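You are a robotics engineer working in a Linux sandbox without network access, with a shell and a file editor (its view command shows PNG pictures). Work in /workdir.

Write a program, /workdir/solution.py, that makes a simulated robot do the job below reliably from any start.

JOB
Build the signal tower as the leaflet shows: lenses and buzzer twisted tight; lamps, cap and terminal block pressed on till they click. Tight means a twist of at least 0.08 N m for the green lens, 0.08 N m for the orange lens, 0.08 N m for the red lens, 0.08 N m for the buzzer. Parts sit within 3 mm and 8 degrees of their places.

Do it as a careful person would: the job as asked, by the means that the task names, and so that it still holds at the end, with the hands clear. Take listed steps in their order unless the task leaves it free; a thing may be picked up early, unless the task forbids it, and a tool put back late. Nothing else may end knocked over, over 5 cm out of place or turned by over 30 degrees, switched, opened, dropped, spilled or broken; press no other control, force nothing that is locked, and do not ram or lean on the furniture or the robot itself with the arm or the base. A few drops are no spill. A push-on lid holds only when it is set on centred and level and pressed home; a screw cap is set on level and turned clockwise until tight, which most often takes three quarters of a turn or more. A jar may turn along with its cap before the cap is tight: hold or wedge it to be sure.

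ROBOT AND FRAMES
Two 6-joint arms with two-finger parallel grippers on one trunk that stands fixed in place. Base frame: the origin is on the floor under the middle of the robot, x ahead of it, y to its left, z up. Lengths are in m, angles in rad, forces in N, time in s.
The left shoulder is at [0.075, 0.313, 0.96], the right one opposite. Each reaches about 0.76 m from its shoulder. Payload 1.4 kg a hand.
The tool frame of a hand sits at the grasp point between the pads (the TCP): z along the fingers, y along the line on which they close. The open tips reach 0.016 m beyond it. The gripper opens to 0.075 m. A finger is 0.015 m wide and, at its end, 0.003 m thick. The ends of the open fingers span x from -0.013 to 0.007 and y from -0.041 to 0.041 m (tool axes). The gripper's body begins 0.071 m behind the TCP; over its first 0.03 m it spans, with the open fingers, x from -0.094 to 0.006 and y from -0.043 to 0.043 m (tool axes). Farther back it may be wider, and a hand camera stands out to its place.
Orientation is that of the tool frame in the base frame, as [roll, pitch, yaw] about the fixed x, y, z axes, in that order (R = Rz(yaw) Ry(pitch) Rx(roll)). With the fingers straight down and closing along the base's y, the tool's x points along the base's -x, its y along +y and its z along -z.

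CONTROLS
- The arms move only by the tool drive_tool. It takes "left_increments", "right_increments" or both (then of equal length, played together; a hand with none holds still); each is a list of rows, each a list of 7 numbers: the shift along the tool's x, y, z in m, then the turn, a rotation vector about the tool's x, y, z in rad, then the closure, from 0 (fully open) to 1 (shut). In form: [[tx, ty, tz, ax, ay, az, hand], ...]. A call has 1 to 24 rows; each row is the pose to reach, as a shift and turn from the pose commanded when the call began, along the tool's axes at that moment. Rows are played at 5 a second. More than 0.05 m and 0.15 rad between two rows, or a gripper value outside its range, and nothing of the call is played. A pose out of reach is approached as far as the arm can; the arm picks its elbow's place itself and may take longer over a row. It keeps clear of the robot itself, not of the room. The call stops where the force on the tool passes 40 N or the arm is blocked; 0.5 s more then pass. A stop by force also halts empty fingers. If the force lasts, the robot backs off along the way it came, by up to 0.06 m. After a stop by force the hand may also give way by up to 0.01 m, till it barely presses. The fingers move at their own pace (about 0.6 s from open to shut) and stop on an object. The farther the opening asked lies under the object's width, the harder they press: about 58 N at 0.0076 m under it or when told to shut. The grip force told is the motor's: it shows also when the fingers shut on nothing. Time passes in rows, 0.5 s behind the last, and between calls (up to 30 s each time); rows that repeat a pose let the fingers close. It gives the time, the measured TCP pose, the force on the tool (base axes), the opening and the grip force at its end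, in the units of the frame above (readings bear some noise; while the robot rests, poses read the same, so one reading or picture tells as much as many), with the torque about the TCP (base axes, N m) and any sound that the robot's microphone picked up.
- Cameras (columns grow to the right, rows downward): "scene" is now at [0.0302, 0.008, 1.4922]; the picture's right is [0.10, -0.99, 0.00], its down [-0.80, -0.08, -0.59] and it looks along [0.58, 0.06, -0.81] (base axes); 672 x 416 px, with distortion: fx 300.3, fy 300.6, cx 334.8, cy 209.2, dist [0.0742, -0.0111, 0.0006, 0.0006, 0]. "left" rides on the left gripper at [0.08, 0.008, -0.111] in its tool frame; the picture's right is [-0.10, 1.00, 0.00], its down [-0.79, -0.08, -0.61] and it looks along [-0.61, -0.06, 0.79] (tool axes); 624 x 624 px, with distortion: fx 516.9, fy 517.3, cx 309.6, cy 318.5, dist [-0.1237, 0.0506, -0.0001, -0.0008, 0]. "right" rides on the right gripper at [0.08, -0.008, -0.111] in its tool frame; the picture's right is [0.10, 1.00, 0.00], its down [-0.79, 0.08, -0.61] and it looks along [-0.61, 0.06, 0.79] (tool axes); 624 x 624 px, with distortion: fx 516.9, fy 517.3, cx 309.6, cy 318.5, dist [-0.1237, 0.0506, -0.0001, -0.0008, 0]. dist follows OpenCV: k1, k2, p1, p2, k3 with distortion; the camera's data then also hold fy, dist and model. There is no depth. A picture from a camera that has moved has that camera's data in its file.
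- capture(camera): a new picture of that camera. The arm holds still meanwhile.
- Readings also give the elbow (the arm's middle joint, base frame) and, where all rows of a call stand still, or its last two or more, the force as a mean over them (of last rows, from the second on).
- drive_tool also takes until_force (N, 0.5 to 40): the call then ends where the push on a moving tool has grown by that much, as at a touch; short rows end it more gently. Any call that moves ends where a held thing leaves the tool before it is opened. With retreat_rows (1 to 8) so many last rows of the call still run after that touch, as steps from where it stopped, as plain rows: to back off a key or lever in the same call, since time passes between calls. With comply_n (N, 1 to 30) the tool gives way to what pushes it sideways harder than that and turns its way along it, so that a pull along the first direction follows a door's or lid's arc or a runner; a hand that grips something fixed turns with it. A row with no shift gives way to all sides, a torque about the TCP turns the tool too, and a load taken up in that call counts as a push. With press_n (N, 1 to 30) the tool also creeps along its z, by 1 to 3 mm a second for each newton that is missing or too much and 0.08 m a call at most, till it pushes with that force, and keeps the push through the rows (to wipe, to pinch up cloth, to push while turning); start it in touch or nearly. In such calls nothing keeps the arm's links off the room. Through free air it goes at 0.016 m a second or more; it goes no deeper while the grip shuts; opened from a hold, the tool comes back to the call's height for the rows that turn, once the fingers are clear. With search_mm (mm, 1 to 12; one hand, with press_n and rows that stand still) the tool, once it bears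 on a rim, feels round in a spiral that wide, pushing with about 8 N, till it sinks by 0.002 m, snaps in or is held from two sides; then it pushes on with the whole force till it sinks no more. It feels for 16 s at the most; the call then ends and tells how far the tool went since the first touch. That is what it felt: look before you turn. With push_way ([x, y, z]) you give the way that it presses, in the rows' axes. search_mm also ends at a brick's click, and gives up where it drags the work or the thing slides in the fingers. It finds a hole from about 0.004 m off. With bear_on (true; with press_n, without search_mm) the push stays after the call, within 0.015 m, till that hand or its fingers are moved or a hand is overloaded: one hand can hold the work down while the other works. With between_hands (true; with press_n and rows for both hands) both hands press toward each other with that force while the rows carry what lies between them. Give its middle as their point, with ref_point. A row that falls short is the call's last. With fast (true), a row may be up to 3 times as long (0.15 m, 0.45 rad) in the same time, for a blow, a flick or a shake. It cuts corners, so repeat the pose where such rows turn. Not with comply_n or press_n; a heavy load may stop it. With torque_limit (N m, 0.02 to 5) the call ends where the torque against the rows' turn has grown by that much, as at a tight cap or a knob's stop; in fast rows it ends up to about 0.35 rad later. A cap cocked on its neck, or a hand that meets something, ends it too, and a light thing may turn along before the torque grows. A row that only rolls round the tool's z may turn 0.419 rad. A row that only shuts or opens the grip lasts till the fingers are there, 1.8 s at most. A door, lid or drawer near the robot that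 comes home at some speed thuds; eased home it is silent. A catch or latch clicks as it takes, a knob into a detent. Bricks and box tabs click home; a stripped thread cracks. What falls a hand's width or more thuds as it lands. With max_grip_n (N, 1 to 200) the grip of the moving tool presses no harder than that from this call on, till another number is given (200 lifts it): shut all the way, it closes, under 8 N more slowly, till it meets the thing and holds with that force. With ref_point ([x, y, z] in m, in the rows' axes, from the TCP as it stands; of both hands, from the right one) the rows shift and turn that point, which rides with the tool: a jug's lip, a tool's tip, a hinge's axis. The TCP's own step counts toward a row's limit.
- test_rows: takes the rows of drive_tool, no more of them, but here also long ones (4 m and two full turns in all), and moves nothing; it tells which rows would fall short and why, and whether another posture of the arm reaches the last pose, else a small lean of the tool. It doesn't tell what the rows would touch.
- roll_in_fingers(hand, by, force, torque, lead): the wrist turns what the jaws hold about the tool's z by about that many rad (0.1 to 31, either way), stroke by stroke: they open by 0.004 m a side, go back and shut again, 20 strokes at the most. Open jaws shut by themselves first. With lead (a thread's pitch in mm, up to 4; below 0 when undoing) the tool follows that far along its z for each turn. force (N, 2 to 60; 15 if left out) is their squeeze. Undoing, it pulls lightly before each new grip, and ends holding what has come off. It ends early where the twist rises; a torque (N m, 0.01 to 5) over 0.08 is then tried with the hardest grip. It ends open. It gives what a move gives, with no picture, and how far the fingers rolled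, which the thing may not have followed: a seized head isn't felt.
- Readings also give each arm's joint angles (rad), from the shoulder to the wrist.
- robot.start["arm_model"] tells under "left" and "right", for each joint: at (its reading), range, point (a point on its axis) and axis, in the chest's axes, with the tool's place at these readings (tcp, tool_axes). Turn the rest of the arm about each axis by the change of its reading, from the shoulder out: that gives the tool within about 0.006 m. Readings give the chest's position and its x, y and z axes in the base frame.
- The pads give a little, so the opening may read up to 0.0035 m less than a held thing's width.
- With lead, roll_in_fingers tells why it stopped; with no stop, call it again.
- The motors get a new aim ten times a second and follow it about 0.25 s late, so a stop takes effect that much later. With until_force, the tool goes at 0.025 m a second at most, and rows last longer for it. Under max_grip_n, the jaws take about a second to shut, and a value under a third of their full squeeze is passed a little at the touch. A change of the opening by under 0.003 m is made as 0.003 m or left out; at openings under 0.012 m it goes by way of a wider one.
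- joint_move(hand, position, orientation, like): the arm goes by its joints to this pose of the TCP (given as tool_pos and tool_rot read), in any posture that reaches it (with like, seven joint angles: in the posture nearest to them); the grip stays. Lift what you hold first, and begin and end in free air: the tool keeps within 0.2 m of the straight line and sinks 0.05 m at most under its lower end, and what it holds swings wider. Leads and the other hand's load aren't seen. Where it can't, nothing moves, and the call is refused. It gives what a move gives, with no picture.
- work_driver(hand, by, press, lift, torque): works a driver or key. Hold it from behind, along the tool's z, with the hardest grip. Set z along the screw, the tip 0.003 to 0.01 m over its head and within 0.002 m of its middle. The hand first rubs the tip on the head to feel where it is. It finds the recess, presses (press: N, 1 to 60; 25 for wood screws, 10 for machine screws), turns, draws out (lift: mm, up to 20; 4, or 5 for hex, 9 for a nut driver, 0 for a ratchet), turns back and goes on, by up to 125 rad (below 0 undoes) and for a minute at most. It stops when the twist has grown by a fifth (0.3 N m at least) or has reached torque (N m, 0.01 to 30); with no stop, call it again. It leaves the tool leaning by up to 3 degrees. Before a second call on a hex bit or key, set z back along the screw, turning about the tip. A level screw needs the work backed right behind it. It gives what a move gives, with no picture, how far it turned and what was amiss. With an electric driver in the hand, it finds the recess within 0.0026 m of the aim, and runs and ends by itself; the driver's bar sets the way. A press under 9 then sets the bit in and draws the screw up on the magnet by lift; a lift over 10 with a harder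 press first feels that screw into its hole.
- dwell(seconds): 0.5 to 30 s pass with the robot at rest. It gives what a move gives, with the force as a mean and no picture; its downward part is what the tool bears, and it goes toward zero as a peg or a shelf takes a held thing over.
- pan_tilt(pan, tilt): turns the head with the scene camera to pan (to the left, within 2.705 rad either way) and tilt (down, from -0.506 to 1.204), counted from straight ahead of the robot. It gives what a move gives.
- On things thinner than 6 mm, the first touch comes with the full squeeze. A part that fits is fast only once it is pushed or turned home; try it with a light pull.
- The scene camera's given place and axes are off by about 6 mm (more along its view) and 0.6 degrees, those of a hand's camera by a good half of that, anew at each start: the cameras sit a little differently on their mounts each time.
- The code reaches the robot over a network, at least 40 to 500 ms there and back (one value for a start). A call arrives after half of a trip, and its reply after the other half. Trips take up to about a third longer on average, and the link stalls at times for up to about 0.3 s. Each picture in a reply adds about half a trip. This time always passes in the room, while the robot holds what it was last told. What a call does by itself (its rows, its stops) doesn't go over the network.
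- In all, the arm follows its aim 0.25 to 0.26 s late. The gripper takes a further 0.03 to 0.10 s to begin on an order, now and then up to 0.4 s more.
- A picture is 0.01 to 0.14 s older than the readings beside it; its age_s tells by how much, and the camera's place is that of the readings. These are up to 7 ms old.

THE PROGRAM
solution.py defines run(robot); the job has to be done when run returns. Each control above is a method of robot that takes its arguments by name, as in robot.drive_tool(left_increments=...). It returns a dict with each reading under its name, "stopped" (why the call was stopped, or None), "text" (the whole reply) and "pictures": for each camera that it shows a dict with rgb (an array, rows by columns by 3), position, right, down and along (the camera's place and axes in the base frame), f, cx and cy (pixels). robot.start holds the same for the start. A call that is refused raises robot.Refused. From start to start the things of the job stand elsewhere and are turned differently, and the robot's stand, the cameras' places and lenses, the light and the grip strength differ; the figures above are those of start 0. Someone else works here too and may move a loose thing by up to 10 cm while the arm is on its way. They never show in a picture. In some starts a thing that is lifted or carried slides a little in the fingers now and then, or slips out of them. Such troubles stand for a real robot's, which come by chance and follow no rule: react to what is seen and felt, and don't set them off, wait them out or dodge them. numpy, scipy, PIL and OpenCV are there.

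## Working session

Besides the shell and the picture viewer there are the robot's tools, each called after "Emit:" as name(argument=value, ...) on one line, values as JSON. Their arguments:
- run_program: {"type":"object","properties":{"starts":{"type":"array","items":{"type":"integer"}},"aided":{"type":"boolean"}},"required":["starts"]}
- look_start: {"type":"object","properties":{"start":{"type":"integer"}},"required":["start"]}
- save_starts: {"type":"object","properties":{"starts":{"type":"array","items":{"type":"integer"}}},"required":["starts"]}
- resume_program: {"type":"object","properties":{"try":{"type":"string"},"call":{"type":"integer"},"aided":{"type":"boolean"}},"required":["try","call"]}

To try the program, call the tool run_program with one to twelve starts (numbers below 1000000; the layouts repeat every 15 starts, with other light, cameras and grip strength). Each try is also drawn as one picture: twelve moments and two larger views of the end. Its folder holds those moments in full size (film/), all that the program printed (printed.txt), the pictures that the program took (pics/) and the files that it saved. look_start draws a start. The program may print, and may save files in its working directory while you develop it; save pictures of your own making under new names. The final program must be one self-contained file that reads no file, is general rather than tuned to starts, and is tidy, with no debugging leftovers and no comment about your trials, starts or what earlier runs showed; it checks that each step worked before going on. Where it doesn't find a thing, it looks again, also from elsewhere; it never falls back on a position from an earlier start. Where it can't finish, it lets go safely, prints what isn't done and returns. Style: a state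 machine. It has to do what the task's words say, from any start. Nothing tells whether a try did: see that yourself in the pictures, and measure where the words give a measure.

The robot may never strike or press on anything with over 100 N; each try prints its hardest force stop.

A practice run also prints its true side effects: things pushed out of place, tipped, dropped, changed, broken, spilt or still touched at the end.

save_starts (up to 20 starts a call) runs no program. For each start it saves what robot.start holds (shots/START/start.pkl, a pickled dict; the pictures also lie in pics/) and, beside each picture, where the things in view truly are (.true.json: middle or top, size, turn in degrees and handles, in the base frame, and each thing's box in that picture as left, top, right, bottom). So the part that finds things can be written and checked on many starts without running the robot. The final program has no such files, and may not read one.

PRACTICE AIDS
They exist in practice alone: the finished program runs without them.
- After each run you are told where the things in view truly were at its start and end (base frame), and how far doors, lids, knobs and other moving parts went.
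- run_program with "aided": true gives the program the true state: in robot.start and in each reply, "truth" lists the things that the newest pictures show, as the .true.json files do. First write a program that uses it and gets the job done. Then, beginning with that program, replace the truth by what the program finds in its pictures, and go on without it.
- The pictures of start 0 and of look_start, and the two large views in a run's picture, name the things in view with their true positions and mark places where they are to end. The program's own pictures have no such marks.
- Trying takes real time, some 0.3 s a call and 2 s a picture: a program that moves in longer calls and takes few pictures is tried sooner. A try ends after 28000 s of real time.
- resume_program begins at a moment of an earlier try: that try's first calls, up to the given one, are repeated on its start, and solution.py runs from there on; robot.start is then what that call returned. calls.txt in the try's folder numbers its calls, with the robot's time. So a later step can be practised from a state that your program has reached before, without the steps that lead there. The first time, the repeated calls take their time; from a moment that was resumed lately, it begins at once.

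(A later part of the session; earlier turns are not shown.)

```bash
cd /workdir; cat src/a_head.py src/b_shape.py src/d_chain.py devrun.py; cat lg.sh mk.py ed.py
```

```text
"""Builds the signal tower of the leaflet with two arms, guided by the hand cameras."""
import copy
import itertools
from contextlib import suppress
from dataclasses import dataclass, field, replace

import cv2
import numpy as np
from numpy.lib.stride_tricks import sliding_window_view
from scipy.spatial import ConvexHull
from scipy.spatial.transform import Rotation

MM = 0.001
UP = np.array([0.0, 0.0, 1.0])


# ---------------------------------------------------------------- poses (4 x 4 matrices)

def pose(position=(0, 0, 0), axes=None):
    matrix = np.eye(4)
    matrix[:3, 3] = position
    if axes is not None:
        matrix[:3, :3] = axes
    return matrix


def turn(vector):
    vector = np.asarray(vector, float)
    return cv2.Rodrigues(vector)[0] if vector.ndim == 1 else Rotation.from_rotvec(vector).as_matrix()


def turn_vector(axes):
    return cv2.Rodrigues(np.ascontiguousarray(axes))[0].ravel()


def inverse(matrix):
    return pose(-matrix[:3, :3].T @ matrix[:3, 3], matrix[:3, :3].T)


def carry(matrix, points):
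    return np.asarray(points) @ matrix[:3, :3].T + matrix[:3, 3]


def nudged(matrix, shift=(0, 0, 0), rotation=(0, 0, 0)):
    """The pose shifted and turned about its own origin, both along the outer axes."""
    return pose(matrix[:3, 3] + shift, turn(rotation) @ matrix[:3, :3])


def difference(goal, start):
    """The shift and turn, as six numbers, that nudge start to goal."""
    return np.r_[goal[:3, 3] - start[:3, 3], turn_vector(goal[:3, :3] @ start[:3, :3].T)]


def unit(vector):
    return vector / (np.linalg.norm(vector, axis=-1, keepdims=True) + 1e-12)


def wrap(angle, period=2 * np.pi):
    return (angle + period / 2) % period - period / 2


def tilt_between(a, b):
    return float(np.arccos(np.clip(a @ b, -1, 1)))


def yaw_of(matrix):
    return float(np.arctan2(matrix[1, 0], matrix[0, 0]))


def upright(position, yaw=0.0):
    return pose(position, turn(UP * yaw))


def tool_axes(heading, pitch):
    """Fingers down, leaning toward the heading by pitch, and closing level across it."""
    return turn(UP * heading) @ turn([0, -pitch, 0]) @ np.diag([-1.0, 1.0, -1.0])


# ---------------------------------------------------------------- shapes of the parts

@dataclass
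class Shape:
    """Edges that a camera can see, and the solids that hide them, in a thing's own frame.

    A profile is a list of (radius, height, weight) rows, from the top outward and down. Its
    corners count in full where they form an outline, and by their weight elsewhere.
    """
    profiles: list = field(default_factory=list)
    lines: list = field(default_factory=list)     # (from, to, weight)
    tubes: list = field(default_factory=list)     # (inner radius, outer radius, bottom, top)
    blocks: list = field(default_factory=list)    # convex solids, as (normals, offsets)

    def __add__(self, other):
        return Shape(self.profiles + other.profiles, self.lines + other.lines,
                     self.tubes + other.tubes, self.blocks + other.blocks)

    def shifted(self, shift):
        """The shape moved in its own frame; round shapes move only along their axis."""
        return Shape([rows + [0, shift[2], 0] for rows in self.profiles],
                     [(a + shift, b + shift, weight) for a, b, weight in self.lines],
                     [(a, b, low + shift[2], high + shift[2]) for a, b, low, high in self.tubes],
                     [(normals, offsets + normals @ shift) for normals, offsets in self.blocks])

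    def edges(self, eye, spacing):
        """Points, directions and weights along the edges that show from the eye."""
        found = [edge for rows in self.profiles for edge in profile_edges(rows, eye, spacing)]
        found += [line_edge(a, b, weight, spacing) for a, b, weight in self.lines]
        points, along, weights = (np.concatenate(column) for column in zip(*found))
        seen = (weights > 0) & ~self.hides(points, eye)
        return points[seen], along[seen], weights[seen]

    def hides(self, points, eye, margin=-0.3 * MM):
        """Which of the points lie behind the solids, grown by the margin."""
        ray = eye - points + 1e-9
        hidden = np.zeros(len(points), bool)
        level = (ray[:, :2] ** 2).sum(1)
        nearest = -(points[:, :2] * ray[:, :2]).sum(1) / level
        miss = (points[:, :2] ** 2).sum(1) / level - nearest ** 2
        for inner, outer, low, high in self.tubes:
            ends = (np.array([[low - margin], [high + margin]]) - points[:, 2]) / ray[:, 2]
            half = np.sqrt(np.maximum((outer + margin) ** 2 / level - miss, 0))
            enter = np.maximum(np.maximum(ends.min(0), nearest - half), 0)
            leave = np.minimum(np.minimum(ends.max(0), nearest + half), 1)
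            bore = np.sqrt(np.maximum((inner - margin) ** 2 * (inner > 0) / level - miss, 0))
            hidden |= (enter < leave) & ((enter < nearest - bore) | (leave > nearest + bore))
        for normals, offsets in self.blocks:
            rate = ray @ normals.T
            cross = (offsets + margin - points @ normals.T) / rate
            enter = np.where(rate < 0, cross, 0).max(1)
            hidden |= np.maximum(enter, 0) < np.where(rate > 0, cross, 1).min(1)
        return hidden


def line_edge(a, b, weight, spacing):
    count = max(2, int(np.linalg.norm(b - a) / spacing))
    share = np.linspace(0, 1, count + 2)[1:-1, None]
    return a + share * (b - a), np.tile(unit(b - a), (count, 1)), np.full(count, float(weight))


def profile_edges(rows, eye, spacing):
    away, bearing = np.hypot(*eye[:2]), np.arctan2(eye[1], eye[0])
    steps = np.diff(rows[:, :2], axis=0)
    normals = np.c_[-steps[:, 1], steps[:, 0]]
    for (radius, height, weight), before, after in zip(rows[1:], normals, normals[1:]):
        angle = np.linspace(0, 2 * np.pi, max(12, int(2 * np.pi * radius / spacing)), endpoint=False)
        toward = np.c_[away * np.cos(angle) - radius, np.full(len(angle), eye[2] - height)]
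        facing = (toward @ before > 0).astype(int) + (toward @ after > 0)
        convex = before[0] * after[1] - before[1] * after[0] < 0
        out = np.c_[np.cos(angle + bearing), np.sin(angle + bearing), np.zeros(len(angle))]
        yield (radius * out + UP * height, np.cross(UP, out),
               np.choose(facing, [0.0, float(convex), weight]))
    for (radius, top, _), (other, bottom, _) in zip(rows, rows[1:]):
        if radius == other and top - bottom > 2 * MM and away > radius:
            for angle in bearing + np.array([1, -1]) * np.arccos(radius / away):
                side = radius * np.array([np.cos(angle), np.sin(angle), 0])
                yield line_edge(side + UP * top, side + UP * bottom, 1, spacing * 0.6)


def turned(profile, tubes):
    """A round shape from millimetres."""
    return Shape([np.array(profile) * [MM, MM, 1]], tubes=[tuple(np.array(t) * MM) for t in tubes])


def cuboid(low, high, solid=True):
    """A box from millimetres; one that isn't solid is only the rim of an opening."""
    low, high = np.array(low) * MM, np.array(high) * MM
    corners = [np.array([x, y, 0]) for x, y in
               ((low[0], low[1]), (high[0], low[1]), (high[0], high[1]), (low[0], high[1]))]
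    sides = list(zip(corners, corners[1:] + corners[:1]))
    lines = [(a + UP * high[2], b + UP * high[2], 1) for a, b in sides]
    if not solid:
        return Shape(lines=lines)
    lines += [(a + UP * low[2], b + UP * low[2], 0.7) for a, b in sides]
    lines += [(a + UP * low[2], a + UP * high[2], 1) for a in corners]
    return Shape(lines=lines, blocks=[(np.vstack([np.eye(3), -np.eye(3)]), np.r_[high, -low])])


# Each part's origin is the middle of its top.
POST = turned([(4.2, -9, 0), (4.2, -1.2, 0.5), (5.4, 0, 0.3), (19.7, 0, 1), (22.2, 0, 0),
               (23.5, -1.3, 0), (23.5, -11, 0), (27.5, -11, 0), (28, -11.5, 0), (28, -35, 0),
               (32, -35, 0), (34, -37, 0), (34, -39, 0), (0, -39, 0)],
              [(4.2, 22.2, -11, -1.2), (5.4, 22.2, -1.5, 0), (4.2, 23.5, -11.5, -1.3),
               (0, 28, -36, -11.5), (0, 34, -39, -37)])
LENS = turned([(20, -20, 0), (20, 0, 0.7), (22.4, 0, 0), (23.6, -1.5, 0), (23.6, -10.8, 0.3),
               (28, -10.8, 0.2), (28, -43.1, 0), (24, -43.1, 0)],
              [(20, 22.4, -2, 0), (20, 23.6, -12, -1.5), (20, 28, -43.1, -10.8)])
LAMP = turned([(4.2, -9, 0), (4.2, -1.2, 0.4), (5.7, 0, 0.3), (7.1, 0, 0.6), (13, 0, 0.4),
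               (13, -11.7, 0), (13.1, -11.7, 0), (13.1, -37, 0), (0, -37, 0)],
              [(5.7, 13, -12, 0), (4.2, 13, -10, -1.2), (0, 13.1, -37, -9)])
RING = turned([(26, -4.9, 0), (24.85, -4.9, 0), (24.85, 0, 0.1), (28, 0, 0.1), (28, -4.9, 0), (26, -4.9, 0)],
              [(24.85, 28, -4.9, 0)])
BUZZER = turned([(0, 0, 0), (22.2, 0, 0.2), (23.5, -1.3, 0.2), (23.5, -5.7, 0), (27.2, -5.7, 0),
                 (28, -6.4, 0.2), (28, -32, 0), (0, -32, 0)],
                [(0, 22.2, -2, 0), (0, 23.5, -7, -1.3), (0, 28, -32, -6.4)])
CAP = turned([(0, 0, 0), (26, 0, 0.2), (28, -2.1, 0.2), (28, -14, 0), (0, -14, 0)],
             [(0, 26, -2.2, 0), (0, 28, -14, -2.1)])
BLOCK = cuboid((-17, -6.9, -17.7), (17, 6.9, 0))
TONGUE = cuboid((-14, -3.7, -25.6), (14, 3.7, -17.7))
HEADER = cuboid((-18.1, -8, -10), (18.1, 8, 0)) + cuboid((-14.5, -4.5, 0), (14.5, 4.5, 0), solid=False)
HEADER_AT = np.array([52.2, -35.0, -28.5]) * MM      # from the top of the post
PLATE = cuboid((-75, -60, -51), (75, 60, -39.6)) + HEADER.shifted(HEADER_AT)
RAILS = cuboid((-30, 10.5, -12), (30, 15.5, -5)) + cuboid((-30, -15.5, -12), (30, -10.5, -5))

FINGER_OUTLINE = MM * np.array([(6.8, 18.7, -39.0), (6.7, 7.4, -11.7), (6.5, 2.6, 16.2), (5.1, 0.2, 16.9),
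                                (-7.5, -0.4, 13.1), (-41.0, 1.5, -24.9)])
FINGER_SOLID = MM * np.array([(6.8, 18.7, -39.0), (6.5, 2.6, 16.2), (5.1, 0.2, 16.9), (-7.5, 0.0, 13.1),
                              (-7.5, 2.6, 13.1), (-65.0, 2.9, -52.0), (-65.0, 24.0, -52.0),
                              (6.8, 2.9, -52.0), (6.8, 24.0, -52.0)])


def fingers(opening):
    """Both fingers in the tool's frame, outlined as the hand's camera sees them."""
    shape = Shape()
    for side in (1, -1):
        outline, solid = ((rows + [0, opening / 2, 0]) * [1, side, 1] for rows in (FINGER_OUTLINE, FINGER_SOLID))
        faces = ConvexHull(solid).equations
        shape += Shape(lines=[(a, b, 1) for a, b in zip(outline, outline[1:])],
                       blocks=[(faces[:, :3], -faces[:, 3])])
    return shape

# ---------------------------------------------------------------- the arms

class Chain:
    """The six joints of one arm, as the robot's own model gives them."""
    MIDDLE = np.array([0.0, 0.7, 1.5, 0.2, 1.57, 0.0])

    def __init__(self, start, side):
        model = start["arm_model"][side]
        chest = pose(start["chest position"], np.transpose(start["chest axes"]))
        self.joints = joints = [i for i, (low, high) in enumerate(model["range"]) if high > low]
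        self.rest = np.array(model["at"])[joints]
        self.low, self.high = np.array(model["range"])[joints].T
        self.points = carry(chest, np.array(model["point"])[joints])
        self.axes = unit(np.array(model["axis"])[joints] @ chest[:3, :3].T)
        self.tool = chest @ pose(model["tcp"], Rotation.from_matrix(np.transpose(model["tool_axes"])).as_matrix())

    def frames(self, angles):
        """The tool's pose, and how fast each joint shifts and turns it."""
        moved, points, axes = np.eye(4), [], []
        for point, axis, angle in zip(self.points, self.axes, angles - self.rest):
            points.append(carry(moved, point))
            axes.append(moved[:3, :3] @ axis)
            swing = turn(axis * angle)
            moved = moved @ pose(point - swing @ point, swing)
        tool = moved @ self.tool
        return tool, np.hstack([np.cross(axes, tool[:3, 3] - points), axes]).T

    def place(self, angles):
        return self.frames(angles)[0]

    def solve(self, goal, near=None):
        """The joint angles for a pose, or None where it is out of reach."""
        angles = self.MIDDLE if near is None else near
        for _ in range(25):
            tool, rates = self.frames(angles)
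            miss = difference(goal, tool)
            if np.abs(miss).max() < 1e-6:
                return angles
            step = rates.T @ np.linalg.solve(rates @ rates.T + 1e-6 * np.eye(6), miss)
            angles = np.clip(angles + step * min(1.0, 0.5 / np.abs(step).max()), self.low, self.high)
        return None

    def bearing(self, point):
        """The heading from the arm's base to a point."""
        return float(np.arctan2(*(point[:2] - self.points[0, :2])[::-1]))


# ================= dev only
import pickle, time, traceback, os
LOGF=open('dev.txt','w'); FITS=[]; CNT=dict(pic=0,call=0); B=None
def fmt(x):
    if isinstance(x,np.ndarray) and x.shape==(6,): return '[%.1f %.1f %.1f|%.1f %.1f %.1f]'%(*(x[:3]*1e3),*np.degrees(x[3:]))
    if isinstance(x,np.ndarray): return '['+' '.join('%.1f'%v for v in x.ravel()*1e3)+']'
    if isinstance(x,float): return '%.3g'%x
    return str(x)
def note(*a): print(*map(fmt,a),file=LOGF,flush=True)
def keep(view,shape,guess,f,args,who,t):
    FITS.append(dict(n=len(FITS),pic=CNT['pic'],who=who,cam=view.place,side=CNT.get('side'),shape=vars(shape),covers=[(vars(s),p.copy()) for s,p in view.covers],guess=guess.copy(),place=f.place,args=args,support=f.support,score=f.score,step=B.done))
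    note('  fit',len(FITS)-1,who,difference(f.place,guess),'sup %.2f sc %.2f n %d %.1fs'%(f.support,f.score,f.count,time.process_time()-t)); return f
_locate=locate
def locate(view,shape,guess,shift,tilt,spin=0.0,**k):
    t=time.process_time(); return keep(view,shape,guess,_locate(view,shape,guess,shift,tilt,spin,**k),(shift,tilt,spin),traceback.extract_stack(limit=2)[0].name,t)
_refine=refine
def refine(view,shape,place,guess,*a,**k):
    t=time.process_time(); f=_refine(view,shape,place,guess,*a,**k); who=traceback.extract_stack(limit=2)[0].name
    return keep(view,shape,guess,f,None,who,t) if who in('check',) else f
SKIP=('stops so far','left_','right_','chest','head','time','left joints','right joints')
class Wrap:
    def __init__(s,r): s.r=r; s.start=r.start; s.Refused=r.Refused; s.last=None
    def __getattr__(s,name):
        def call(**k):
            CNT['call']+=1; r=getattr(s.r,name)(**k)
            if name=='capture':
                CNT['pic']+=1; CNT['side']=k['camera']; s.truth=r.get('truth')
                if k['camera']=='scene': note('  scene pic',CNT['pic'])
            else:
                s.last=r; extra=[l[:90] for l in r['text'].split('\n') if not l.startswith(SKIP)]
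                if extra: note('  !!',CNT['call'],name,extra,*([] if not B.plan else ['tool',B.arm.tool[:3,3],'w',r[B.arm.side+'_grip_width']]))
            return r
        return call
def wrap_state(name):
    f=getattr(Builder,name)
    def g(self):
        note('##',name,self.done,self.step.kind.name,'call',CNT['call'],'foot',self.foot[:2,3])
        try: r=f(self)
        except Exception as e: note('  XX',name,self.done,self.step.kind.name,repr(e)[:130]); raise
        if name in('choose','approach') and self.plan: note('  plan',self.arm.side,self.plan.pitch,self.plan.take,self.plan.put,'part',self.part[:3,3],yaw_of(self.part))
        if name in('take','line_up','seat','press','back_off') and self.held is not None: state(self,name)
        return r
    setattr(Builder,name,g)
_settle=Arm.settle
def settle(self,goal,*a,**k):
    c=CNT['call']; _settle(self,goal,*a,**k); note('  settle',CNT['call']-c,difference(self.tool,goal),'trim',self.trim)
Arm.settle=settle
_learn=Arm.learn
def learn(self,place,height,*a):
    e=self.errors[:16].copy(); r=_learn(self,place,height,*a)
    if (e==self.errors[:16]).all(): note('  REJECT',self.side,'dz',(place[2,3]-height)*1e3,'tilt',np.degrees(tilt_between(place[:3,2],UP)))
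    return r
Arm.learn=learn
JL=[]
_rows=Arm.play_rows
def play_rows(self,commands,**k):
    a0=self.aim.copy(); m0=self.motors.copy()
    try: _rows(self,commands,**k)
    finally:
        st=[f.name for f in traceback.extract_stack()]
        JL.append(dict(side=self.side,call=CNT['call'],a0=a0,m0=m0,cmd=np.array(commands),m1=self.motors.copy(),st=st[-8:-1],F=B.robot.last[self.side+'_wrist_force'],w=self.opening,g=self.squeeze,step=B.done,held=B.held is not None))
Arm.play_rows=play_rows
_push=Arm.push
def push(self,goal,force):
    r=_push(self,goal,force); state(B,'push %d %s'%(force,r)); return r
Arm.push=push
_relax=Arm.relax
def relax(self):
    if traceback.extract_stack(limit=2)[0].name=='twist': state(B,'stroke')
    _relax(self)
Arm.relax=relax
def state(b,tag):
    a=b.arm; r=b.robot.last; s=a.side
    d=difference(a.tool@b.held,b.tool_for(0)@b.held)
    note('   ',tag,d,'F',r[s+'_wrist_force'],'Tz',r[s+'_ft_torque'][2],'w',r[s+'_grip_width'],r[s+'_grip_force'])
def run(robot):
    global B
    for n in STATES:
        if hasattr(Builder,n): wrap_state(n)
    b=B=Builder(Wrap(robot))
    try: PREP(b); b.run()
    finally:
        for a in b.arms: note(a.side,'off',np.degrees(a.errors[:6]).round(1).tolist(),'gain',(a.errors[6:12]*100).round(1).tolist(),'play',a.errors[12])
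        note('END done',b.done); pickle.dump(FITS,open('fits.pkl','wb')); pickle.dump((JL,{a.side:vars(a.chain) for a in b.arms}),open('joints.pkl','wb'))
STATES='start survey calibrate choose approach take bring line_up seat press back_off put_back tamp regrip twist release check recover give_up'.split()
def PREP(b): pass
#!/bin/bash
# lg.sh run [extra exclude]
grep -v "\['stops so far: [0-9]*'\]" runs/$1*/dev.txt | grep -v "^  settle\|^  plan${2:+\\|$2}" | cut -c1-170
import sys,glob
# mk.py file... : solution.py = src + given dev files
open('solution.py','w').write('\n'.join(open(f).read() for f in sorted(glob.glob('src/*.py'))+sys.argv[1:]))
def sub(f,a,b):
    f='/workdir/src/'+f if '/' not in f else f
    s=open(f).read(); assert s.count(a)==1,(f,s.count(a),a); open(f,'w').write(s.replace(a,b))
def between(f,a,b,new):
    f='/workdir/src/'+f if '/' not in f else f
    s=open(f).read(); i=s.index(a); j=s.index(b,i+1) if b else len(s); open(f,'w').write(s[:i]+new+s[j:])
```

```bash
cd /workdir; cat src/c_see.py src/c_survey.py; ls runs | tail -30
```

```text
# ---------------------------------------------------------------- fitting shapes to pictures

def ramp(values, none, full):
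    return np.clip((values - none) / (full - none), 0, 1)


def tints(colours):
    """How well white-balanced colours agree with each tint, from 0 to 1."""
    r, g, b = np.moveaxis(colours + 0.02, -1, 0)
    light = (r + g + b) / 3
    plain = ramp(np.abs(r - b) / light + np.abs(g - b) / light, 0.55, 0.25)
    yellowness = (g - b) / np.maximum(r - b, 0.02)
    return {"green": ramp((g - np.maximum(r, b)) / g, 0.04, 0.22),
            "red": ramp((r - g) / r, 0.2, 0.4) * ramp(yellowness, 0.32, 0.2),
            "orange": ramp((r - b) / r, 0.45, 0.62) * ramp(yellowness, 0.2, 0.32) * ramp(r - g, 0.1, 0.2),
            "wood": ramp((r - b) / r, 0.2, 0.3) * ramp(yellowness, 0.3, 0.45) * ramp(light, 0.5, 0.7),
            "dark": plain * ramp(light, 0.6, 0.35),
            "black": ramp(light, 0.42, 0.3) * ramp(np.ptp(colours, axis=-1), 0.12, 0.07),
            "plain": plain * ramp(light, 0.4, 0.6),
            "grey": plain * ramp(light, 0.15, 0.3) * ramp(light, 0.9, 0.65),
            "pale": plain * ramp(light, 0.7, 1.15)}


class View:
    """A picture with its lens and the place of its camera."""
    BINS = 12

    def __init__(self, picture, place=None):
        if place is None:
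            axes = np.column_stack([picture[name] for name in ("right", "down", "along")])
            place = pose(picture["position"], Rotation.from_matrix(axes).as_matrix())
        self.place = place
        self.focal = np.array([picture["f"], picture.get("fy", picture["f"])])
        self.centre = np.array([picture["cx"], picture["cy"]])
        self.distortion = np.array(picture.get("dist", np.zeros(5)), float)
        self.rgb = np.asarray(picture["rgb"])
        self.image = cv2.GaussianBlur(self.rgb.astype(np.float32), (0, 0), 0.8)
        self.covers = []      # (shape, pose) of things that may hide what is looked for
        self.mask = None      # where the colour is that of the thing looked for
        self._edge_maps = {}

    def only(self, tint):
        """The same view, for finding a thing of this colour."""
        if tint is None:
            return self
        pixels = self.image[::6, ::6].reshape(-1, 3)
        strength = np.ptp(pixels, axis=1) / (pixels.max(1) + 1)
        white = np.percentile(pixels[strength <= np.percentile(strength, 30)], 75, axis=0)
        black = 0.85 * np.percentile(pixels, 1, axis=0)
        shares = tints(np.maximum(self.image - black, 0) / (white - black))
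        likeness = np.maximum(np.minimum(2 * shares[tint], 1), 0.5 * shares["black"])      # shadow hides colour
        view = copy.copy(self)
        view.mask = cv2.dilate(likeness.astype(np.float32), np.ones((5, 5), np.uint8))
        view._edge_maps = {}
        return view

    @property
    def eye(self):
        return self.place[:3, 3]

    def project(self, points):
        local = (np.asarray(points) - self.eye) @ self.place[:3, :3]
        x, y = np.moveaxis(np.clip(local[..., :2] / np.maximum(local[..., 2:], 1e-3), -2, 2), -1, 0)
        k1, k2, p1, p2, k3 = self.distortion
        r2 = x * x + y * y
        gain = 1 + r2 * (k1 + r2 * (k2 + r2 * k3))
        return np.stack([x * gain + 2 * p1 * x * y + p2 * (r2 + 2 * x * x),
                         y * gain + 2 * p2 * x * y + p1 * (r2 + 2 * y * y)], -1) * self.focal + self.centre

    def inside(self, pixels, border=4):
        size = np.array(self.rgb.shape[1::-1])
        return ((pixels >= border) & (pixels <= size - 1 - border)).all(-1)

    def covered(self, points):
        hidden = np.zeros(len(points), bool)
        for shape, place in self.covers:
            back = inverse(place)
            hidden |= shape.hides(carry(back, points), carry(back, self.eye), 0.7 * MM)
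        return hidden

    def sample(self, pixels, image=None):
        pixels = np.atleast_2d(pixels).astype(np.float32)
        grid = pixels if pixels.ndim == 3 else pixels[None]
        values = cv2.remap(self.image if image is None else image, grid[..., 0], grid[..., 1],
                           cv2.INTER_LINEAR, borderMode=cv2.BORDER_REPLICATE)
        return values if pixels.ndim == 3 else values[0]

    def outline(self, shape, place, spacing):
        """The shape's visible edge points (own frame), their pixels, normals and weights."""
        points, along, weights = shape.edges(carry(inverse(place), self.eye), spacing)
        world = carry(place, points)
        pixels = self.project(world)
        tangent = unit(self.project(carry(place, points + 1e-4 * along)) - pixels)
        seen = self.inside(pixels) & ~self.covered(world)
        return points[seen], pixels[seen], (tangent[:, ::-1] * [1, -1])[seen], weights[seen]

    def fill(self, shape, place):
        """How much of the shape's silhouette has the colour that counts."""
        if self.mask is None:
            return 1.0
        across, up, _ = sight_axes(self, place[:3, 3])
        points = place[:3, 3] + np.mgrid[-60:60:2, -60:60:2].reshape(2, -1).T * MM @ np.array([across, up])
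        back = inverse(place)
        points = points[shape.hides(carry(back, 2 * points - self.eye), carry(back, self.eye))]
        pixels = self.project(points[~self.covered(points)])
        return float(self.sample(pixels, self.mask).mean()) if len(pixels) else 0.0

    def edge_maps(self, cell):
        """Edge strength for each direction, on a grid of cells this many pixels wide."""
        if cell not in self._edge_maps:
            image = self.image
            for _ in range(int(np.log2(cell)) - 1):
                image = cv2.pyrDown(image)
            gx = cv2.Sobel(image, cv2.CV_32F, 1, 0, scale=1 / 8)
            gy = cv2.Sobel(image, cv2.CV_32F, 0, 1, scale=1 / 8)
            xx, xy, yy = (cv2.GaussianBlur(np.einsum("ijk,ijk->ij", a, b), (0, 0), 0.8)
                          for a, b in ((gx, gx), (gx, gy), (gy, gy)))
            mask = 1 if self.mask is None else cv2.resize(self.mask, xx.shape[::-1], interpolation=cv2.INTER_AREA)
            maps = []
            for angle in np.arange(self.BINS) * np.pi / self.BINS:
                c, s = float(np.cos(angle)), float(np.sin(angle))
                across = c * c * xx + 2 * c * s * xy + s * s * yy
                strength = saturate(np.sqrt(np.maximum(across - 8 * (xx + yy - across), 0)))
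                maps.append(cv2.pyrDown(strength * (0.3 + 0.7 * mask)))
            self._edge_maps[cell] = np.array(maps)
        return self._edge_maps[cell]

    def nearest_edges(self, pixels, normals, reach):
        """Along each normal: how far off the likeliest edge lies, and how strong it is."""
        steps = np.arange(-reach - 1, reach + 1.01, 0.5)
        line = pixels[:, None] + steps[:, None] * normals[:, None]
        side = (normals[:, ::-1] * [1, -1])[:, None]
        profile = sum(self.sample(line + k * side) for k in (-1.5, 0, 1.5)) / 3
        slope = np.linalg.norm(profile[:, 2:] - profile[:, :-2], axis=2)
        inner, steps = slope[:, 1:-1], steps[2:-2]
        peak = (inner >= slope[:, 2:]) & (inner > slope[:, :-2])
        merit = peak * saturate(inner) * np.exp(-0.5 * (steps / (0.8 * reach)) ** 2)
        best, row = merit.argmax(1), np.arange(len(pixels))
        a, b, c = (slope[row, best + k] for k in range(3))
        offset = steps[best] + np.clip(0.25 * (a - c) / np.minimum(a - 2 * b + c, -1e-6), -0.5, 0.5)
        return offset, b * (merit.max(1) > 0)


def saturate(slope):
    return slope / (slope + 8.0)


@dataclass
class Fit:
    place: np.ndarray
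    score: float       # mean edge strength under the outline
    support: float     # share of the outline that lies on an edge
    count: int

    @property
    def merit(self):
        return self.score * (0.5 + self.support)


def sight_axes(view, point):
    """Unit vectors across (level), up and along the line of sight to a point."""
    along = unit(point - view.eye)
    across = unit(np.cross(along, UP))
    return across, np.cross(across, along), along


def sweep(view, shape, place, cell, steps, counts):
    """Scores a grid of placings round this one; gives the best shift for each of the others.

    The grid's axes are: across the picture, along the line of sight, two tilts and the spin.
    """
    origin = place[:3, 3]
    across, up, along = sight_axes(view, origin)
    metres = np.linalg.norm(origin - view.eye) / view.focal[0]
    points, _, normals, weights = view.outline(shape, place, (6 + 1.5 * cell) * metres)
    if len(points) < 10:
        return []
    bins = np.round(np.arctan2(normals[:, 1], normals[:, 0]) / np.pi * view.BINS).astype(int) % view.BINS
    grid = np.array(list(itertools.product(*(range(-n, n + 1) for n in counts[1:])))) * steps[1:]
    origins = origin + grid[:, :1] * along
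    axes = turn(grid[:, 1:] @ np.array([across, np.cross(UP, across), place[:3, 2]])) @ place[:3, :3]
    pixels = view.project(points @ axes.transpose(0, 2, 1) + origins[:, None])
    radius = counts[0]
    width = 2 * radius + 1
    maps = np.pad(view.edge_maps(cell), ((0, 0), (width, width), (width, width)))
    windows = sliding_window_view(maps, (width, width), axis=(1, 2))
    cells = np.clip(np.round(pixels / cell).astype(int) + width - radius, 0, np.array(windows.shape[2:0:-1]) - 1)
    shares = (weights / weights.sum()).astype(np.float32)
    scores = np.array([shares @ windows[bins, c[:, 1], c[:, 0]].reshape(len(c), -1) for c in cells])
    offsets = cell * (np.array(np.divmod(scores.argmax(1), width))[::-1].T - radius)
    slopes = (view.project(origin + MM * np.array([across, up])) - view.project(origin)) / MM
    origins = origins + offsets @ np.linalg.inv(slopes) @ np.array([across, up])
    return [(score, pose(*placing)) for score, *placing in zip(scores.max(1), origins, axes)]


def candidates(view, shape, guess, shift, tilt, spin, keep):
    """The best placings of the shape near the guess, by a search from coarse to fine."""
    distance = np.linalg.norm(guess[:3, 3] - view.eye)
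    pixels = view.project(carry(guess, shape.edges(carry(inverse(guess), view.eye), 5 * MM)[0]))
    size = np.linalg.norm(pixels - pixels.mean(0), axis=1).max()
    per_pixel = np.array([distance / view.focal[0], 1.5 * distance / size, 2 / size, 2 / size, 1.5 / size])
    extents = np.array([shift, shift, tilt, tilt, spin])
    cell = 2
    while cell < size / 20 and shift > 6 * cell * per_pixel[0]:
        cell *= 2
    counts = np.ceil(extents / (cell * per_pixel) - 0.3).astype(int)
    beam = [guess]
    while cell >= 2:
        found = [item for place in beam for item in sweep(view, shape, place, cell, cell * per_pixel, counts)
                 if abs(item[1][2, 3] - guess[2, 3]) < 1.1 * shift + 0.005]
        apart = 1.6 * cell * np.repeat(per_pixel[1:3], 3) * [0.5, 0.5, 0.5, 1, 1, 1]
        beam = []
        for _, place in sorted(found, key=lambda item: -item[0])[:10 * keep * cell]:
            if len(beam) < keep * cell // 2 and all(
                    np.linalg.norm(difference(place, other) / apart) > 1 for other in beam):
                beam.append(place)
        counts = np.minimum(counts, 1) * [3, 1, 1, 1, 1]
        cell //= 2
    return beam


def refine(view, shape, place, guess, spread, reaches=(4, 3, 2, 1.5, 1.5)):
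    """Pulls the shape onto the picture's edges; spread is how far it may be from the guess."""
    spacing = 4 * np.linalg.norm(place[:3, 3] - view.eye) / view.focal[0]
    for reach in reaches:
        points, pixels, normals, weights = view.outline(shape, place, spacing)
        if len(points) < 20:
            return Fit(place, 0.0, 0.0, len(points))
        offsets, slopes = view.nearest_edges(pixels, normals, reach)
        world = carry(place, points)
        pull = np.stack([((view.project(world + 1e-5 * axis) - pixels) * normals).sum(1) / 1e-5
                         for axis in np.eye(3)], 1)
        rates = np.hstack([pull, np.cross(world - place[:3, 3], pull)])
        own = np.kron(np.eye(2), place[:3, :3].T)
        prior = own.T @ np.diag(1 / np.square(spread)) @ own
        step = np.zeros(6)
        for _ in range(4):
            trust = weights * saturate(slopes) / (1 + ((rates @ step - offsets) / (0.3 * reach)) ** 2)
            step = np.linalg.solve(rates.T @ (trust[:, None] * rates) + prior,
                                   rates.T @ (trust * offsets) + prior @ difference(guess, place))
        place = nudged(place, step[:3], step[3:])
    close = np.exp(-0.5 * ((rates @ step - offsets) / 0.8) ** 2)
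    fill = view.fill(shape, place)
    return Fit(place, fill ** 2 * float(np.average(saturate(slopes) * close, weights=weights)),
               ramp(fill, 0.5, 0.75) * float(np.average((slopes > 2.5) & (close > 0.5), weights=weights)), len(points))


def locate(view, shape, guess, shift, tilt, spin=0.0, keep=4):
    """The best fit of the shape within about this shift, tilt and spin of the guess."""
    spread = np.array([shift / 2] * 3 + [tilt / 2 + 1e-4] * 2 + [spin / 2 + 1e-4])
    sectors = max(1, int(np.ceil(spin / 0.27)))
    starts = [guess]
    for angle in spin * (2 * np.arange(sectors) + 1 - sectors) / sectors:
        for reach in (shift, shift / 3) if shift > 0.018 else (shift,):
            starts += candidates(view, shape, guess @ upright((0, 0, 0), angle), reach, tilt, spin / sectors, keep)
    fits = [refine(view, shape, start, guess, spread) for start in starts]
    most = max(fit.count for fit in fits)
    return max(fits, key=lambda fit: fit.merit * min(1.0, fit.count / (0.85 * most + 1)))


# ---------------------------------------------------------------- the parts, and the survey from the head

BOARD_TOP = 0.76
FLOORS = np.array([BOARD_TOP, 0.7515, 0.74])      # the boards, the foot's plate, the bench


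@dataclass(frozen=True, eq=False)
class Kind:
    name: str
    shape: Shape
    top: float         # height of its top where it waits
    spots: tuple       # circles inside it, as (tint, radius, depth) in millimetres
    width: float       # across the fingers
    height: float
    round: bool = True

    @property
    def colour(self):
        """The tint that tells it from its background close up, if one does."""
        return {"line": "black", "pale": None, "plain": None}.get(self.spots[0][0], self.spots[0][0])

    def level_near(self, top):
        """The nearest height at which its top can come to rest."""
        return self.top if abs(top - self.top) < 0.0045 else min(FLOORS + self.height, key=lambda z: abs(z - top))


COLOURS = ("green", "orange", "red")
FOOT = Kind("foot", POST, 0.791, (("pale", 10, 0), ("dark", 24, 30)), 0.056, 0.039)
SOCKET = Kind("header", HEADER, 0.7625, (("green", 5, 2), ("green", 7, 8)), 0.036, 0.011, False)
TERMINAL = Kind("terminal block", BLOCK, 0.778, (("green", 5, 2), ("green", 6, 14)), 0.034, 0.026, False)
JOINT = Kind("joint ring", RING, 0.772, (("line", 26, 2),), 0.056, 0.005)
SOUNDER = Kind("buzzer", BUZZER, 0.792, (("plain", 18, 0), ("grey", 20, 30)), 0.056, 0.032)
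LID = Kind("cap", CAP, 0.774, (("pale", 10, 0), ("pale", 22, 2)), 0.056, 0.014)
LAMPS = {c: Kind(c + " lamp", LAMP, 0.797, ((c, 9, 2), (c, 9, 32)), 0.026, 0.037) for c in COLOURS}
LENSES = {c: Kind(c + " lens", LENS, 0.803, ((c, 20, 2), (c, 24, 38)), 0.056, 0.043) for c in COLOURS}


class Survey:
    """Finds the parts in a picture from the head, by their colours and then their outlines."""
    ZOOM = 3
    STEP = 0.005
    GRID = np.stack(np.meshgrid(np.arange(0.24, 0.77, STEP), np.arange(-0.56, 0.72, STEP), [0.0],
                                indexing="ij"), -1)[:, :, 0]

    def __init__(self, picture, misses):
        self.misses = misses      # (name, position) where a closer look didn't find the thing
        rgb = cv2.resize(np.asarray(picture["rgb"]), None, fx=self.ZOOM, fy=self.ZOOM, interpolation=cv2.INTER_CUBIC)
        self.view = View({**picture, "rgb": rgb})
        self.view.focal *= self.ZOOM
        self.view.centre = (self.view.centre + 0.5) * self.ZOOM - 0.5
        table = self.view.sample(self.view.project(self.GRID[15:-15, 40:-40] + UP * 0.75)).reshape(-1, 3)
        strength = np.ptp(table, axis=1) / (table.max(1) + 1)
        colours = self.view.image / np.median(table[strength <= np.median(strength)], axis=0)
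        self.tints = {name: values.astype(np.float32) for name, values in tints(colours).items()}
        light = colours[..., 0]
        around = cv2.morphologyEx(light, cv2.MORPH_CLOSE, np.ones((6 * self.ZOOM + 1,) * 2, np.uint8))
        self.tints["line"] = ramp(light / (around + 0.02), 0.9, 0.5)

    def share(self, tint, radius, height):
        """For each grid point: how much of a level circle round it shows the tint."""
        layer = self.view.sample(self.view.project(self.GRID + UP * height), self.tints[tint])
        circle = ramp(np.abs(np.hypot(*np.mgrid[-11:12, -11:12]) - radius / self.STEP), 1.0, 0.0)
        return cv2.filter2D(layer, -1, circle / circle.sum())

    def spot(self, kind, allowed, on_board=True):
        """Likely places of the kind among the allowed grid points, as (merit, pose), best first."""
        likeness = allowed * np.prod([self.share(tint, radius * MM, kind.top - depth * MM)
                                      for tint, radius, depth in kind.spots], axis=0).clip(0) ** (1 / len(kind.spots))
        if on_board:
            likeness *= 0.4 + 0.6 * ramp(self.share("wood", 0.045, BOARD_TOP), 0.05, 0.3)
        left, found = likeness.copy(), []
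        while left.max() > 0.12 and len(found) < 60:
            point = self.GRID.reshape(-1, 3)[left.argmax()]
            left[self.distance_to(point) < 0.02] = 0
            score, place = 0.4, pose(point + UP * kind.top)
            if kind.width > 0.05:
                _, place = max(sweep(self.view, kind.shape, place, 4, np.zeros(5), [4, 0, 0, 0, 0]),
                               key=lambda item: item[0], default=(0.0, place))
                score = refine(self.view, kind.shape, place, place, [0.004] * 3 + [0.01] * 3, (4, 2, 1.5)).merit
                ray = place[:3, 3] - self.view.eye
                place[:3, 3] = self.view.eye + ray * (kind.top - self.view.eye[2]) / ray[2]
            found.append((score * likeness.flat[self.distance_to(place[:3, 3]).argmin()], place))
        chosen = []
        for merit, place in sorted(found, key=lambda item: -item[0] * self.credit(kind, item[1])):
            if merit > 0.03 and all(np.linalg.norm((place - other)[:2, 3]) > 0.035 for _, other in chosen):
                chosen.append((merit, place))
        return chosen

    def credit(self, kind, place):
        return 0.25 ** sum(name == kind.name and np.linalg.norm(position[:2] - place[:2, 3]) < 0.03
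                           for name, position in self.misses)

    def rule_out(self, shape, place):
        """Wipes a thing that is accounted for from the picture."""
        points = shape.edges(carry(inverse(place), self.view.eye), 3 * MM)[0]
        hull = cv2.convexHull(self.view.project(carry(place, points)).astype(np.int32))
        for values in self.tints.values():
            cv2.fillPoly(values, [hull], 0)
            cv2.polylines(values, [hull], True, 0, 3 * self.ZOOM)

    def distance_to(self, point):
        return np.linalg.norm(self.GRID[..., :2] - point[:2], axis=-1)
015_start4
016_start1
016_start2
016_start5
016_start7
017_start1
018_start0
018_start1
018_start10
018_start11
018_start12
018_start13
018_start14
018_start3
018_start4
018_start6
018_start8
018_start9
019_start30
019_start31
019_start32
019_start33
019_start34
019_start35
019_start36
019_start37
019_start38
019_start39
019_start40
019_start41
```

```bash
cd /workdir; for r in runs/018_* runs/019_*; do echo "== $r"; awk '/^## .* 1 joint/{exit} {print}' $r/dev.txt | grep -E "plan|line_up \[|seat \[|push|back_off \[" | tail -n +2 | head -6 | cut -c1-150; done
```

```text
== runs/018_start0
  plan left 0.8 -1.35 -0.391 part [467.6 -192.9 778.1] -1.32
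    line_up [-0.3 -0.3 11.6|0.6 0.1 -0.1] F [-1.4, 0.1, -1.1] Tz 0.03 w 0.0133 28
    seat [1.5 -1.5 8.3|-0.1 -0.1 -0.1] F [0.1, 0.0, 2.2] Tz -0.04 w 0.0133 28.2
    push 19 False [4.7 -2.3 9.5|-0.4 -0.7 -0.2] F [-2.6, 0.5, 2.2] Tz -0.01 w 0.0133 27.7
    back_off [-0.1 0.3 14.5|-1.4 -2.2 0.2] F [1.4, 0.1, -1.1] Tz 0 w 0.0133 28
    line_up [-0.0 -0.3 10.9|-0.1 -0.1 -0.8] F [-1.0, 1.2, -0.3] Tz -0.04 w 0.0133 27.8
== runs/018_start1
  plan right 0.55 0.474 0.245 part [410.5 -290.2 778.1] -1.09
    line_up [0.3 -0.3 12.2|-0.2 -0.1 0.2] F [-0.7, 0.6, 0.6] Tz 0.03 w 0.0332 29.4
    seat [-0.4 -0.8 1.4|-0.3 0.0 0.0] F [-0.5, -0.9, 2.1] Tz 0.01 w 0.0332 29.3
    push 19 True [0.3 0.1 0.5|-0.1 -0.2 -0.1] F [1.7, 0.3, -0.2] Tz 0.03 w 0.0332 28.6
== runs/018_start10
  plan left 0.35 0.00873 0.0813 part [323.4 -76.2 778.3] 1.62
    line_up [-0.5 0.3 10.9|-0.0 0.1 -0.5] F [-0.5, -0.5, 0.9] Tz -0.01 w 0.0335 27.6
    seat [-0.5 0.3 1.2|-0.0 -0.0 -0.2] F [1.4, -1.1, 4.1] Tz -0.04 w 0.0335 27
    push 19 True [0.1 0.2 -0.0|-0.0 -0.1 0.1] F [-1.9, 0.6, -0.2] Tz 0.02 w 0.0335 27.3
== runs/018_start11
  plan right 0.7 0.149 0.908 part [380.2 -234.5 777.6] -1.47
    line_up [0.0 -0.5 10.2|-0.5 0.3 0.3] F [0.4, -0.8, -0.9] Tz -0.01 w 0.0335 27.4
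    seat [-0.6 -0.9 5.8|-0.2 0.2 -0.1] F [-2.1, -0.3, 4.0] Tz 0.01 w 0.0335 27.4
    push 19 False [-0.7 -0.0 6.2|0.1 0.2 -0.1] F [-4.4, -2.9, 2.0] Tz -0.04 w 0.0335 26.8
    back_off [-1.8 -1.8 10.2|-0.4 0.7 -0.1] F [-0.3, 0.2, -1.5] Tz -0.01 w 0.0335 26.9
    line_up [-0.0 -0.1 10.4|-0.0 0.1 -0.0] F [0.5, 0.2, 0.5] Tz 0.03 w 0.0335 26.9
== runs/018_start12
  plan right 0.45 -0.32 0.798 part [455.1 -198.5 778.2] 1.25
    line_up [0.6 0.3 11.8|-0.4 -0.1 -0.1] F [-1.7, -2.1, 0.6] Tz 0 w 0.0334 25.9
    seat [0.3 -0.1 6.0|-0.3 -0.1 -0.1] F [0.9, 0.5, 3.9] Tz 0.01 w 0.0334 26.1
    push 19 True [-0.1 -0.1 -0.6|0.1 -0.1 -0.2] F [0.5, 0.8, -0.6] Tz -0.08 w 0.0334 30
== runs/018_start13
  plan right 0.7 1.13 0.571 part [428.3 -230.3 778.0] 1.16
    line_up [-0.3 -0.4 5.8|0.5 -0.1 -0.2] F [6.1, 4.3, 0.4] Tz -0.01 w 0.0133 27.5
    seat [-0.1 -0.9 4.0|-0.3 0.3 -0.3] F [2.3, 1.4, 2.1] Tz -0.03 w 0.0133 27.7
    push 19 True [-0.7 -0.9 -0.1|-0.0 0.2 -0.3] F [-3.8, -1.3, -2.5] Tz -0.05 w 0.0133 27.6
== runs/018_start14
  plan left 0.35 -1.55 -0.359 part [343.7 -114.1 778.2] 1.59
    line_up [-0.1 0.3 10.4|0.1 0.0 -0.2] F [-0.7, 1.3, 0.1] Tz -0.03 w 0.0135 26.1
    seat [-0.8 -0.0 4.0|0.3 0.1 -0.2] F [1.4, -0.6, -0.7] Tz -0.01 w 0.0135 26.8
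    push 19 True [-0.0 0.1 0.8|0.5 0.2 -0.1] F [0.8, 0.4, -3.6] Tz 0.03 w 0.0135 26.8
== runs/018_start3
  plan right 0.65 -1.17 -0.0507 part [405.4 -327.1 778.2] -1.16
    line_up [-0.3 0.3 11.2|0.1 -0.1 0.1] F [-0.1, -0.4, -0.3] Tz 0.01 w 0.0133 27.6
    seat [-1.5 -0.1 1.8|-0.1 0.7 0.2] F [1.4, 2.2, 0.9] Tz -0.02 w 0.0133 28.4
    push 19 True [-1.0 0.2 0.6|0.2 0.4 -0.3] F [-4.6, -4.0, -0.2] Tz 0.06 w 0.0135 27.8
== runs/018_start4
  plan right 0.7 1.27 1.24 part [383.7 -183.6 778.2] 1.3
    line_up [0.6 0.4 11.5|0.3 1.1 0.3] F [-0.5, -0.4, 1.6] Tz -0.02 w 0.0133 26.7
    seat [0.1 0.1 5.4|-0.2 0.4 -0.1] F [-2.4, -3.3, 3.6] Tz 0.01 w 0.0133 25.9
    push 19 False [-0.3 -0.5 2.0|0.1 -0.1 0.1] F [-3.4, -3.9, 0.7] Tz 0 w 0.0133 26.7
    back_off [-1.5 -2.0 8.2|0.2 1.3 -0.0] F [0.1, -0.6, -1.8] Tz 0 w 0.0133 26.4
    line_up [0.4 0.7 12.9|-0.1 0.3 0.1] F [-0.5, -0.1, -0.1] Tz -0.02 w 0.0133 26
== runs/018_start6
  plan right 0.65 -1.32 0.151 part [434.6 -344.4 778.3] -1.33
    line_up [-0.0 -0.7 11.4|0.1 0.0 0.1] F [-1.1, 0.1, -1.0] Tz 0.02 w 0.0133 27.5
    seat [-1.6 -1.8 6.5|-0.4 0.9 -0.0] F [0.8, -0.7, 1.5] Tz 0.01 w 0.0133 27.6
    push 19 True [-0.4 -0.8 0.8|-0.1 0.6 -0.2] F [-1.7, -0.7, -2.1] Tz -0.06 w 0.0133 27.9
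== runs/018_start8
  plan right 0.35 0.0813 1.57 part [317.6 -256.8 777.8] 1.64
    line_up [-0.2 -0.3 6.4|0.7 -0.3 -0.4] F [-0.5, 1.9, -0.4] Tz -0.02 w 0.0331 25.8
    seat [0.2 -1.0 1.0|-0.0 -0.2 -0.1] F [1.8, 0.9, 4.3] Tz -0.02 w 0.0331 26.4
    push 19 True [0.2 -0.3 0.1|0.3 -0.2 -0.0] F [2.2, 3.4, 0.0] Tz 0 w 0.0331 26
== runs/018_start9
  plan right 0.35 -0.23 1.92 part [349.6 -303.5 778.4] 1.33
    line_up [0.1 -0.5 11.3|-0.7 -0.6 -0.1] F [-2.4, -0.8, -0.1] Tz -0.02 w 0.0333 30.2
    seat [-0.3 -0.4 1.0|0.0 -0.1 -0.1] F [3.2, 1.9, 2.4] Tz 0.02 w 0.0333 29.7
    push 19 True [0.0 0.1 0.4|0.2 -0.1 -0.2] F [1.7, 1.8, -0.2] Tz -0.03 w 0.0333 29.5
== runs/019_start30
  plan left 0.8 -1.34 -0.369 part [468.4 -189.5 778.1] 1.82
    line_up [-0.2 -0.2 10.0|0.0 -0.0 -0.3] F [-0.1, 1.0, -2.8] Tz -0.03 w 0.0133 28
    seat [1.7 -0.2 7.9|-0.0 0.0 -0.0] F [0.3, 0.5, 3.9] Tz 0.02 w 0.0133 28.4
    push 19 False [0.4 0.1 5.0|-0.1 -0.1 -0.0] F [-5.1, 2.5, 3.6] Tz -0.02 w 0.0133 29.1
    back_off [-2.8 1.2 14.9|-2.7 -6.8 -0.1] F [-0.5, -0.6, -0.5] Tz -0.01 w 0.0133 29
    line_up [-0.5 0.1 10.4|0.1 0.1 0.1] F [0.4, -1.0, 0.7] Tz 0 w 0.0133 27.8
== runs/019_start31
  plan right 0.55 0.499 0.198 part [409.8 -286.1 778.5] -1.07
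    line_up [0.4 -0.2 11.0|0.3 -0.0 -0.3] F [-0.3, -0.2, -0.2] Tz -0.04 w 0.0332 29.3
    seat [-0.0 -0.7 1.2|0.1 0.1 -0.2] F [1.0, 1.1, 2.7] Tz 0.01 w 0.0332 29.7
    push 19 True [0.6 -0.3 0.0|0.2 -0.1 -0.1] F [-4.6, -3.1, -1.2] Tz -0.03 w 0.0332 29.3
== runs/019_start32
  plan right 0.35 0.263 -0.304 part [412.1 -269.7 778.1] -1.29
    line_up [0.5 0.3 12.2|0.1 0.0 0.2] F [-1.1, -1.6, 0.2] Tz 0.03 w 0.0333 26.5
    seat [-0.1 -0.6 1.5|-0.0 0.4 -0.0] F [-1.6, -0.8, 1.5] Tz 0.01 w 0.0333 26.1
    push 19 True [1.0 0.1 0.8|-0.0 0.3 -0.1] F [6.5, 6.0, 0.2] Tz 0.03 w 0.0333 26.7
== runs/019_start33
  plan right 0.75 -1.17 -0.115 part [399.4 -317.9 778.2] -1.15
    line_up [0.6 -0.0 11.1|-0.4 -0.1 0.2] F [-2.2, -1.8, 0.5] Tz -0.02 w 0.0132 28.6
    seat [-1.0 0.9 0.9|0.2 0.1 0.0] F [2.6, 1.0, 1.8] Tz 0.03 w 0.0132 28.8
    push 19 True [0.2 0.1 0.2|0.1 -0.3 -0.3] F [-6.5, -4.6, 0.2] Tz -0.11 w 0.0132 28.7
== runs/019_start34
  plan right 0.75 1.27 1.27 part [375.7 -183.6 778.1] 1.29
    line_up [-0.4 -0.2 10.5|-0.1 0.9 0.2] F [-0.4, -0.4, -0.9] Tz -0.01 w 0.0132 31.6
    seat [-1.6 -1.7 3.0|-1.0 0.8 -0.2] F [-1.3, -0.8, -0.4] Tz 0.02 w 0.0132 30.8
    push 19 True [-1.7 -0.7 1.1|-0.5 0.6 -0.0] F [1.6, 1.8, -1.4] Tz -0.06 w 0.0132 30.9
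== runs/019_start35
  plan left 0.35 -0.163 0.0104 part [349.5 -33.8 778.7] -1.72
    line_up [0.6 0.5 12.7|0.1 0.4 -0.3] F [0.1, 0.4, -0.8] Tz 0.01 w 0.0331 26
    seat [-0.7 0.3 0.7|0.1 0.6 -0.2] F [0.3, -0.4, 0.5] Tz 0.01 w 0.0331 25.6
    push 19 True [0.3 0.0 -1.0|-0.0 0.2 -0.1] F [-3.0, -0.1, -1.9] Tz -0.03 w 0.0331 25.7
== runs/019_start36
  plan right 0.65 -1.33 0.133 part [432.0 -344.0 778.3] -1.33
    line_up [0.4 -0.6 11.2|0.5 -0.2 -0.3] F [-1.8, -1.3, -0.3] Tz -0.02 w 0.0133 30.4
    seat [-0.0 -1.3 5.2|-0.3 0.1 -0.2] F [-3.1, -1.9, 3.3] Tz -0.11 w 0.0133 30.8
    push 19 True [-0.4 -0.3 0.3|-0.0 0.3 -0.1] F [1.3, 0.6, -0.2] Tz -0.07 w 0.0133 30.5
== runs/019_start37
  plan right 0.35 -0.0626 -0.67 part [440.3 -262.3 778.2] 1.5
    line_up [0.1 -0.4 11.3|0.2 -0.1 -0.2] F [0.7, 0.1, 0.3] Tz -0.02 w 0.0334 26.5
    seat [-0.2 -0.3 2.2|-0.1 0.5 -0.3] F [0.5, -0.4, 0.2] Tz 0.01 w 0.0334 26.9
    push 19 False [0.3 -0.2 3.0|-0.2 0.3 0.1] F [-1.1, -2.8, -0.5] Tz 0.02 w 0.0331 26.5
    back_off [-1.4 -1.4 10.4|-0.4 0.6 0.3] F [0.0, -0.4, -0.2] Tz 0.02 w 0.0331 26.9
    line_up [0.4 0.6 9.9|0.1 -0.2 -0.1] F [-1.1, -0.8, 0.4] Tz 0 w 0.0331 26.7
== runs/019_start38
  plan right 0.35 0.0893 1.58 part [319.7 -265.8 778.1] -1.52
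    line_up [0.7 0.1 9.7|-1.0 -0.2 -0.2] F [0.6, 0.3, -0.9] Tz 0 w 0.0332 26
    seat [-0.7 -0.3 1.1|-0.5 -0.0 0.1] F [-2.1, -1.0, 0.4] Tz 0.02 w 0.0332 26.5
    push 19 True [-0.7 0.9 -0.1|-0.2 0.1 0.0] F [-2.1, -1.3, -1.9] Tz -0.01 w 0.0332 26.2
== runs/019_start39
  plan right 0.35 -0.232 1.96 part [352.6 -316.0 778.0] -1.83
    line_up [0.2 -0.1 11.0|0.1 -0.2 0.1] F [-0.6, -0.8, -0.2] Tz 0.04 w 0.0335 25.9
    seat [0.2 -0.7 0.9|-0.3 -0.0 -0.1] F [-0.3, -0.3, 2.1] Tz 0.04 w 0.0335 26.4
    push 19 True [0.3 0.2 -0.1|-0.3 -0.1 -0.2] F [1.0, -0.3, -1.9] Tz 0.04 w 0.0335 26.8
== runs/019_start40
  plan left 0.35 0.0129 0.145 part [324.9 -75.4 778.4] -1.55
    line_up [-0.4 -0.4 10.8|-0.1 -0.1 -0.1] F [-0.1, 0.8, -1.2] Tz 0.02 w 0.0334 27.6
    seat [-0.5 0.5 4.0|-0.4 0.0 -0.1] F [0.1, 0.5, 1.6] Tz 0 w 0.0334 27.6
    push 19 True [0.4 0.1 0.4|-0.3 0.3 0.1] F [4.3, -2.2, -0.3] Tz 0.08 w 0.0334 27.6
== runs/019_start41
  plan left 0.75 -1.5 -0.611 part [392.9 -230.9 779.1] -1.45
    line_up [-0.5 -0.3 11.2|0.1 0.2 -0.7] F [-2.7, 0.6, 1.3] Tz -0.03 w 0.0133 26.6
    seat [1.9 -0.3 6.9|0.0 0.0 0.1] F [-0.1, 0.6, 2.5] Tz 0.01 w 0.0133 26.2
    push 19 False [-1.9 0.1 1.3|-0.1 0.6 0.0] F [-2.2, 0.9, 0.9] Tz 0.02 w 0.0133 26.1
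    back_off [-2.9 2.8 11.5|-9.5 -11.4 0.3] F [-0.2, 0.1, -0.5] Tz 0 w 0.0133 26.1
```

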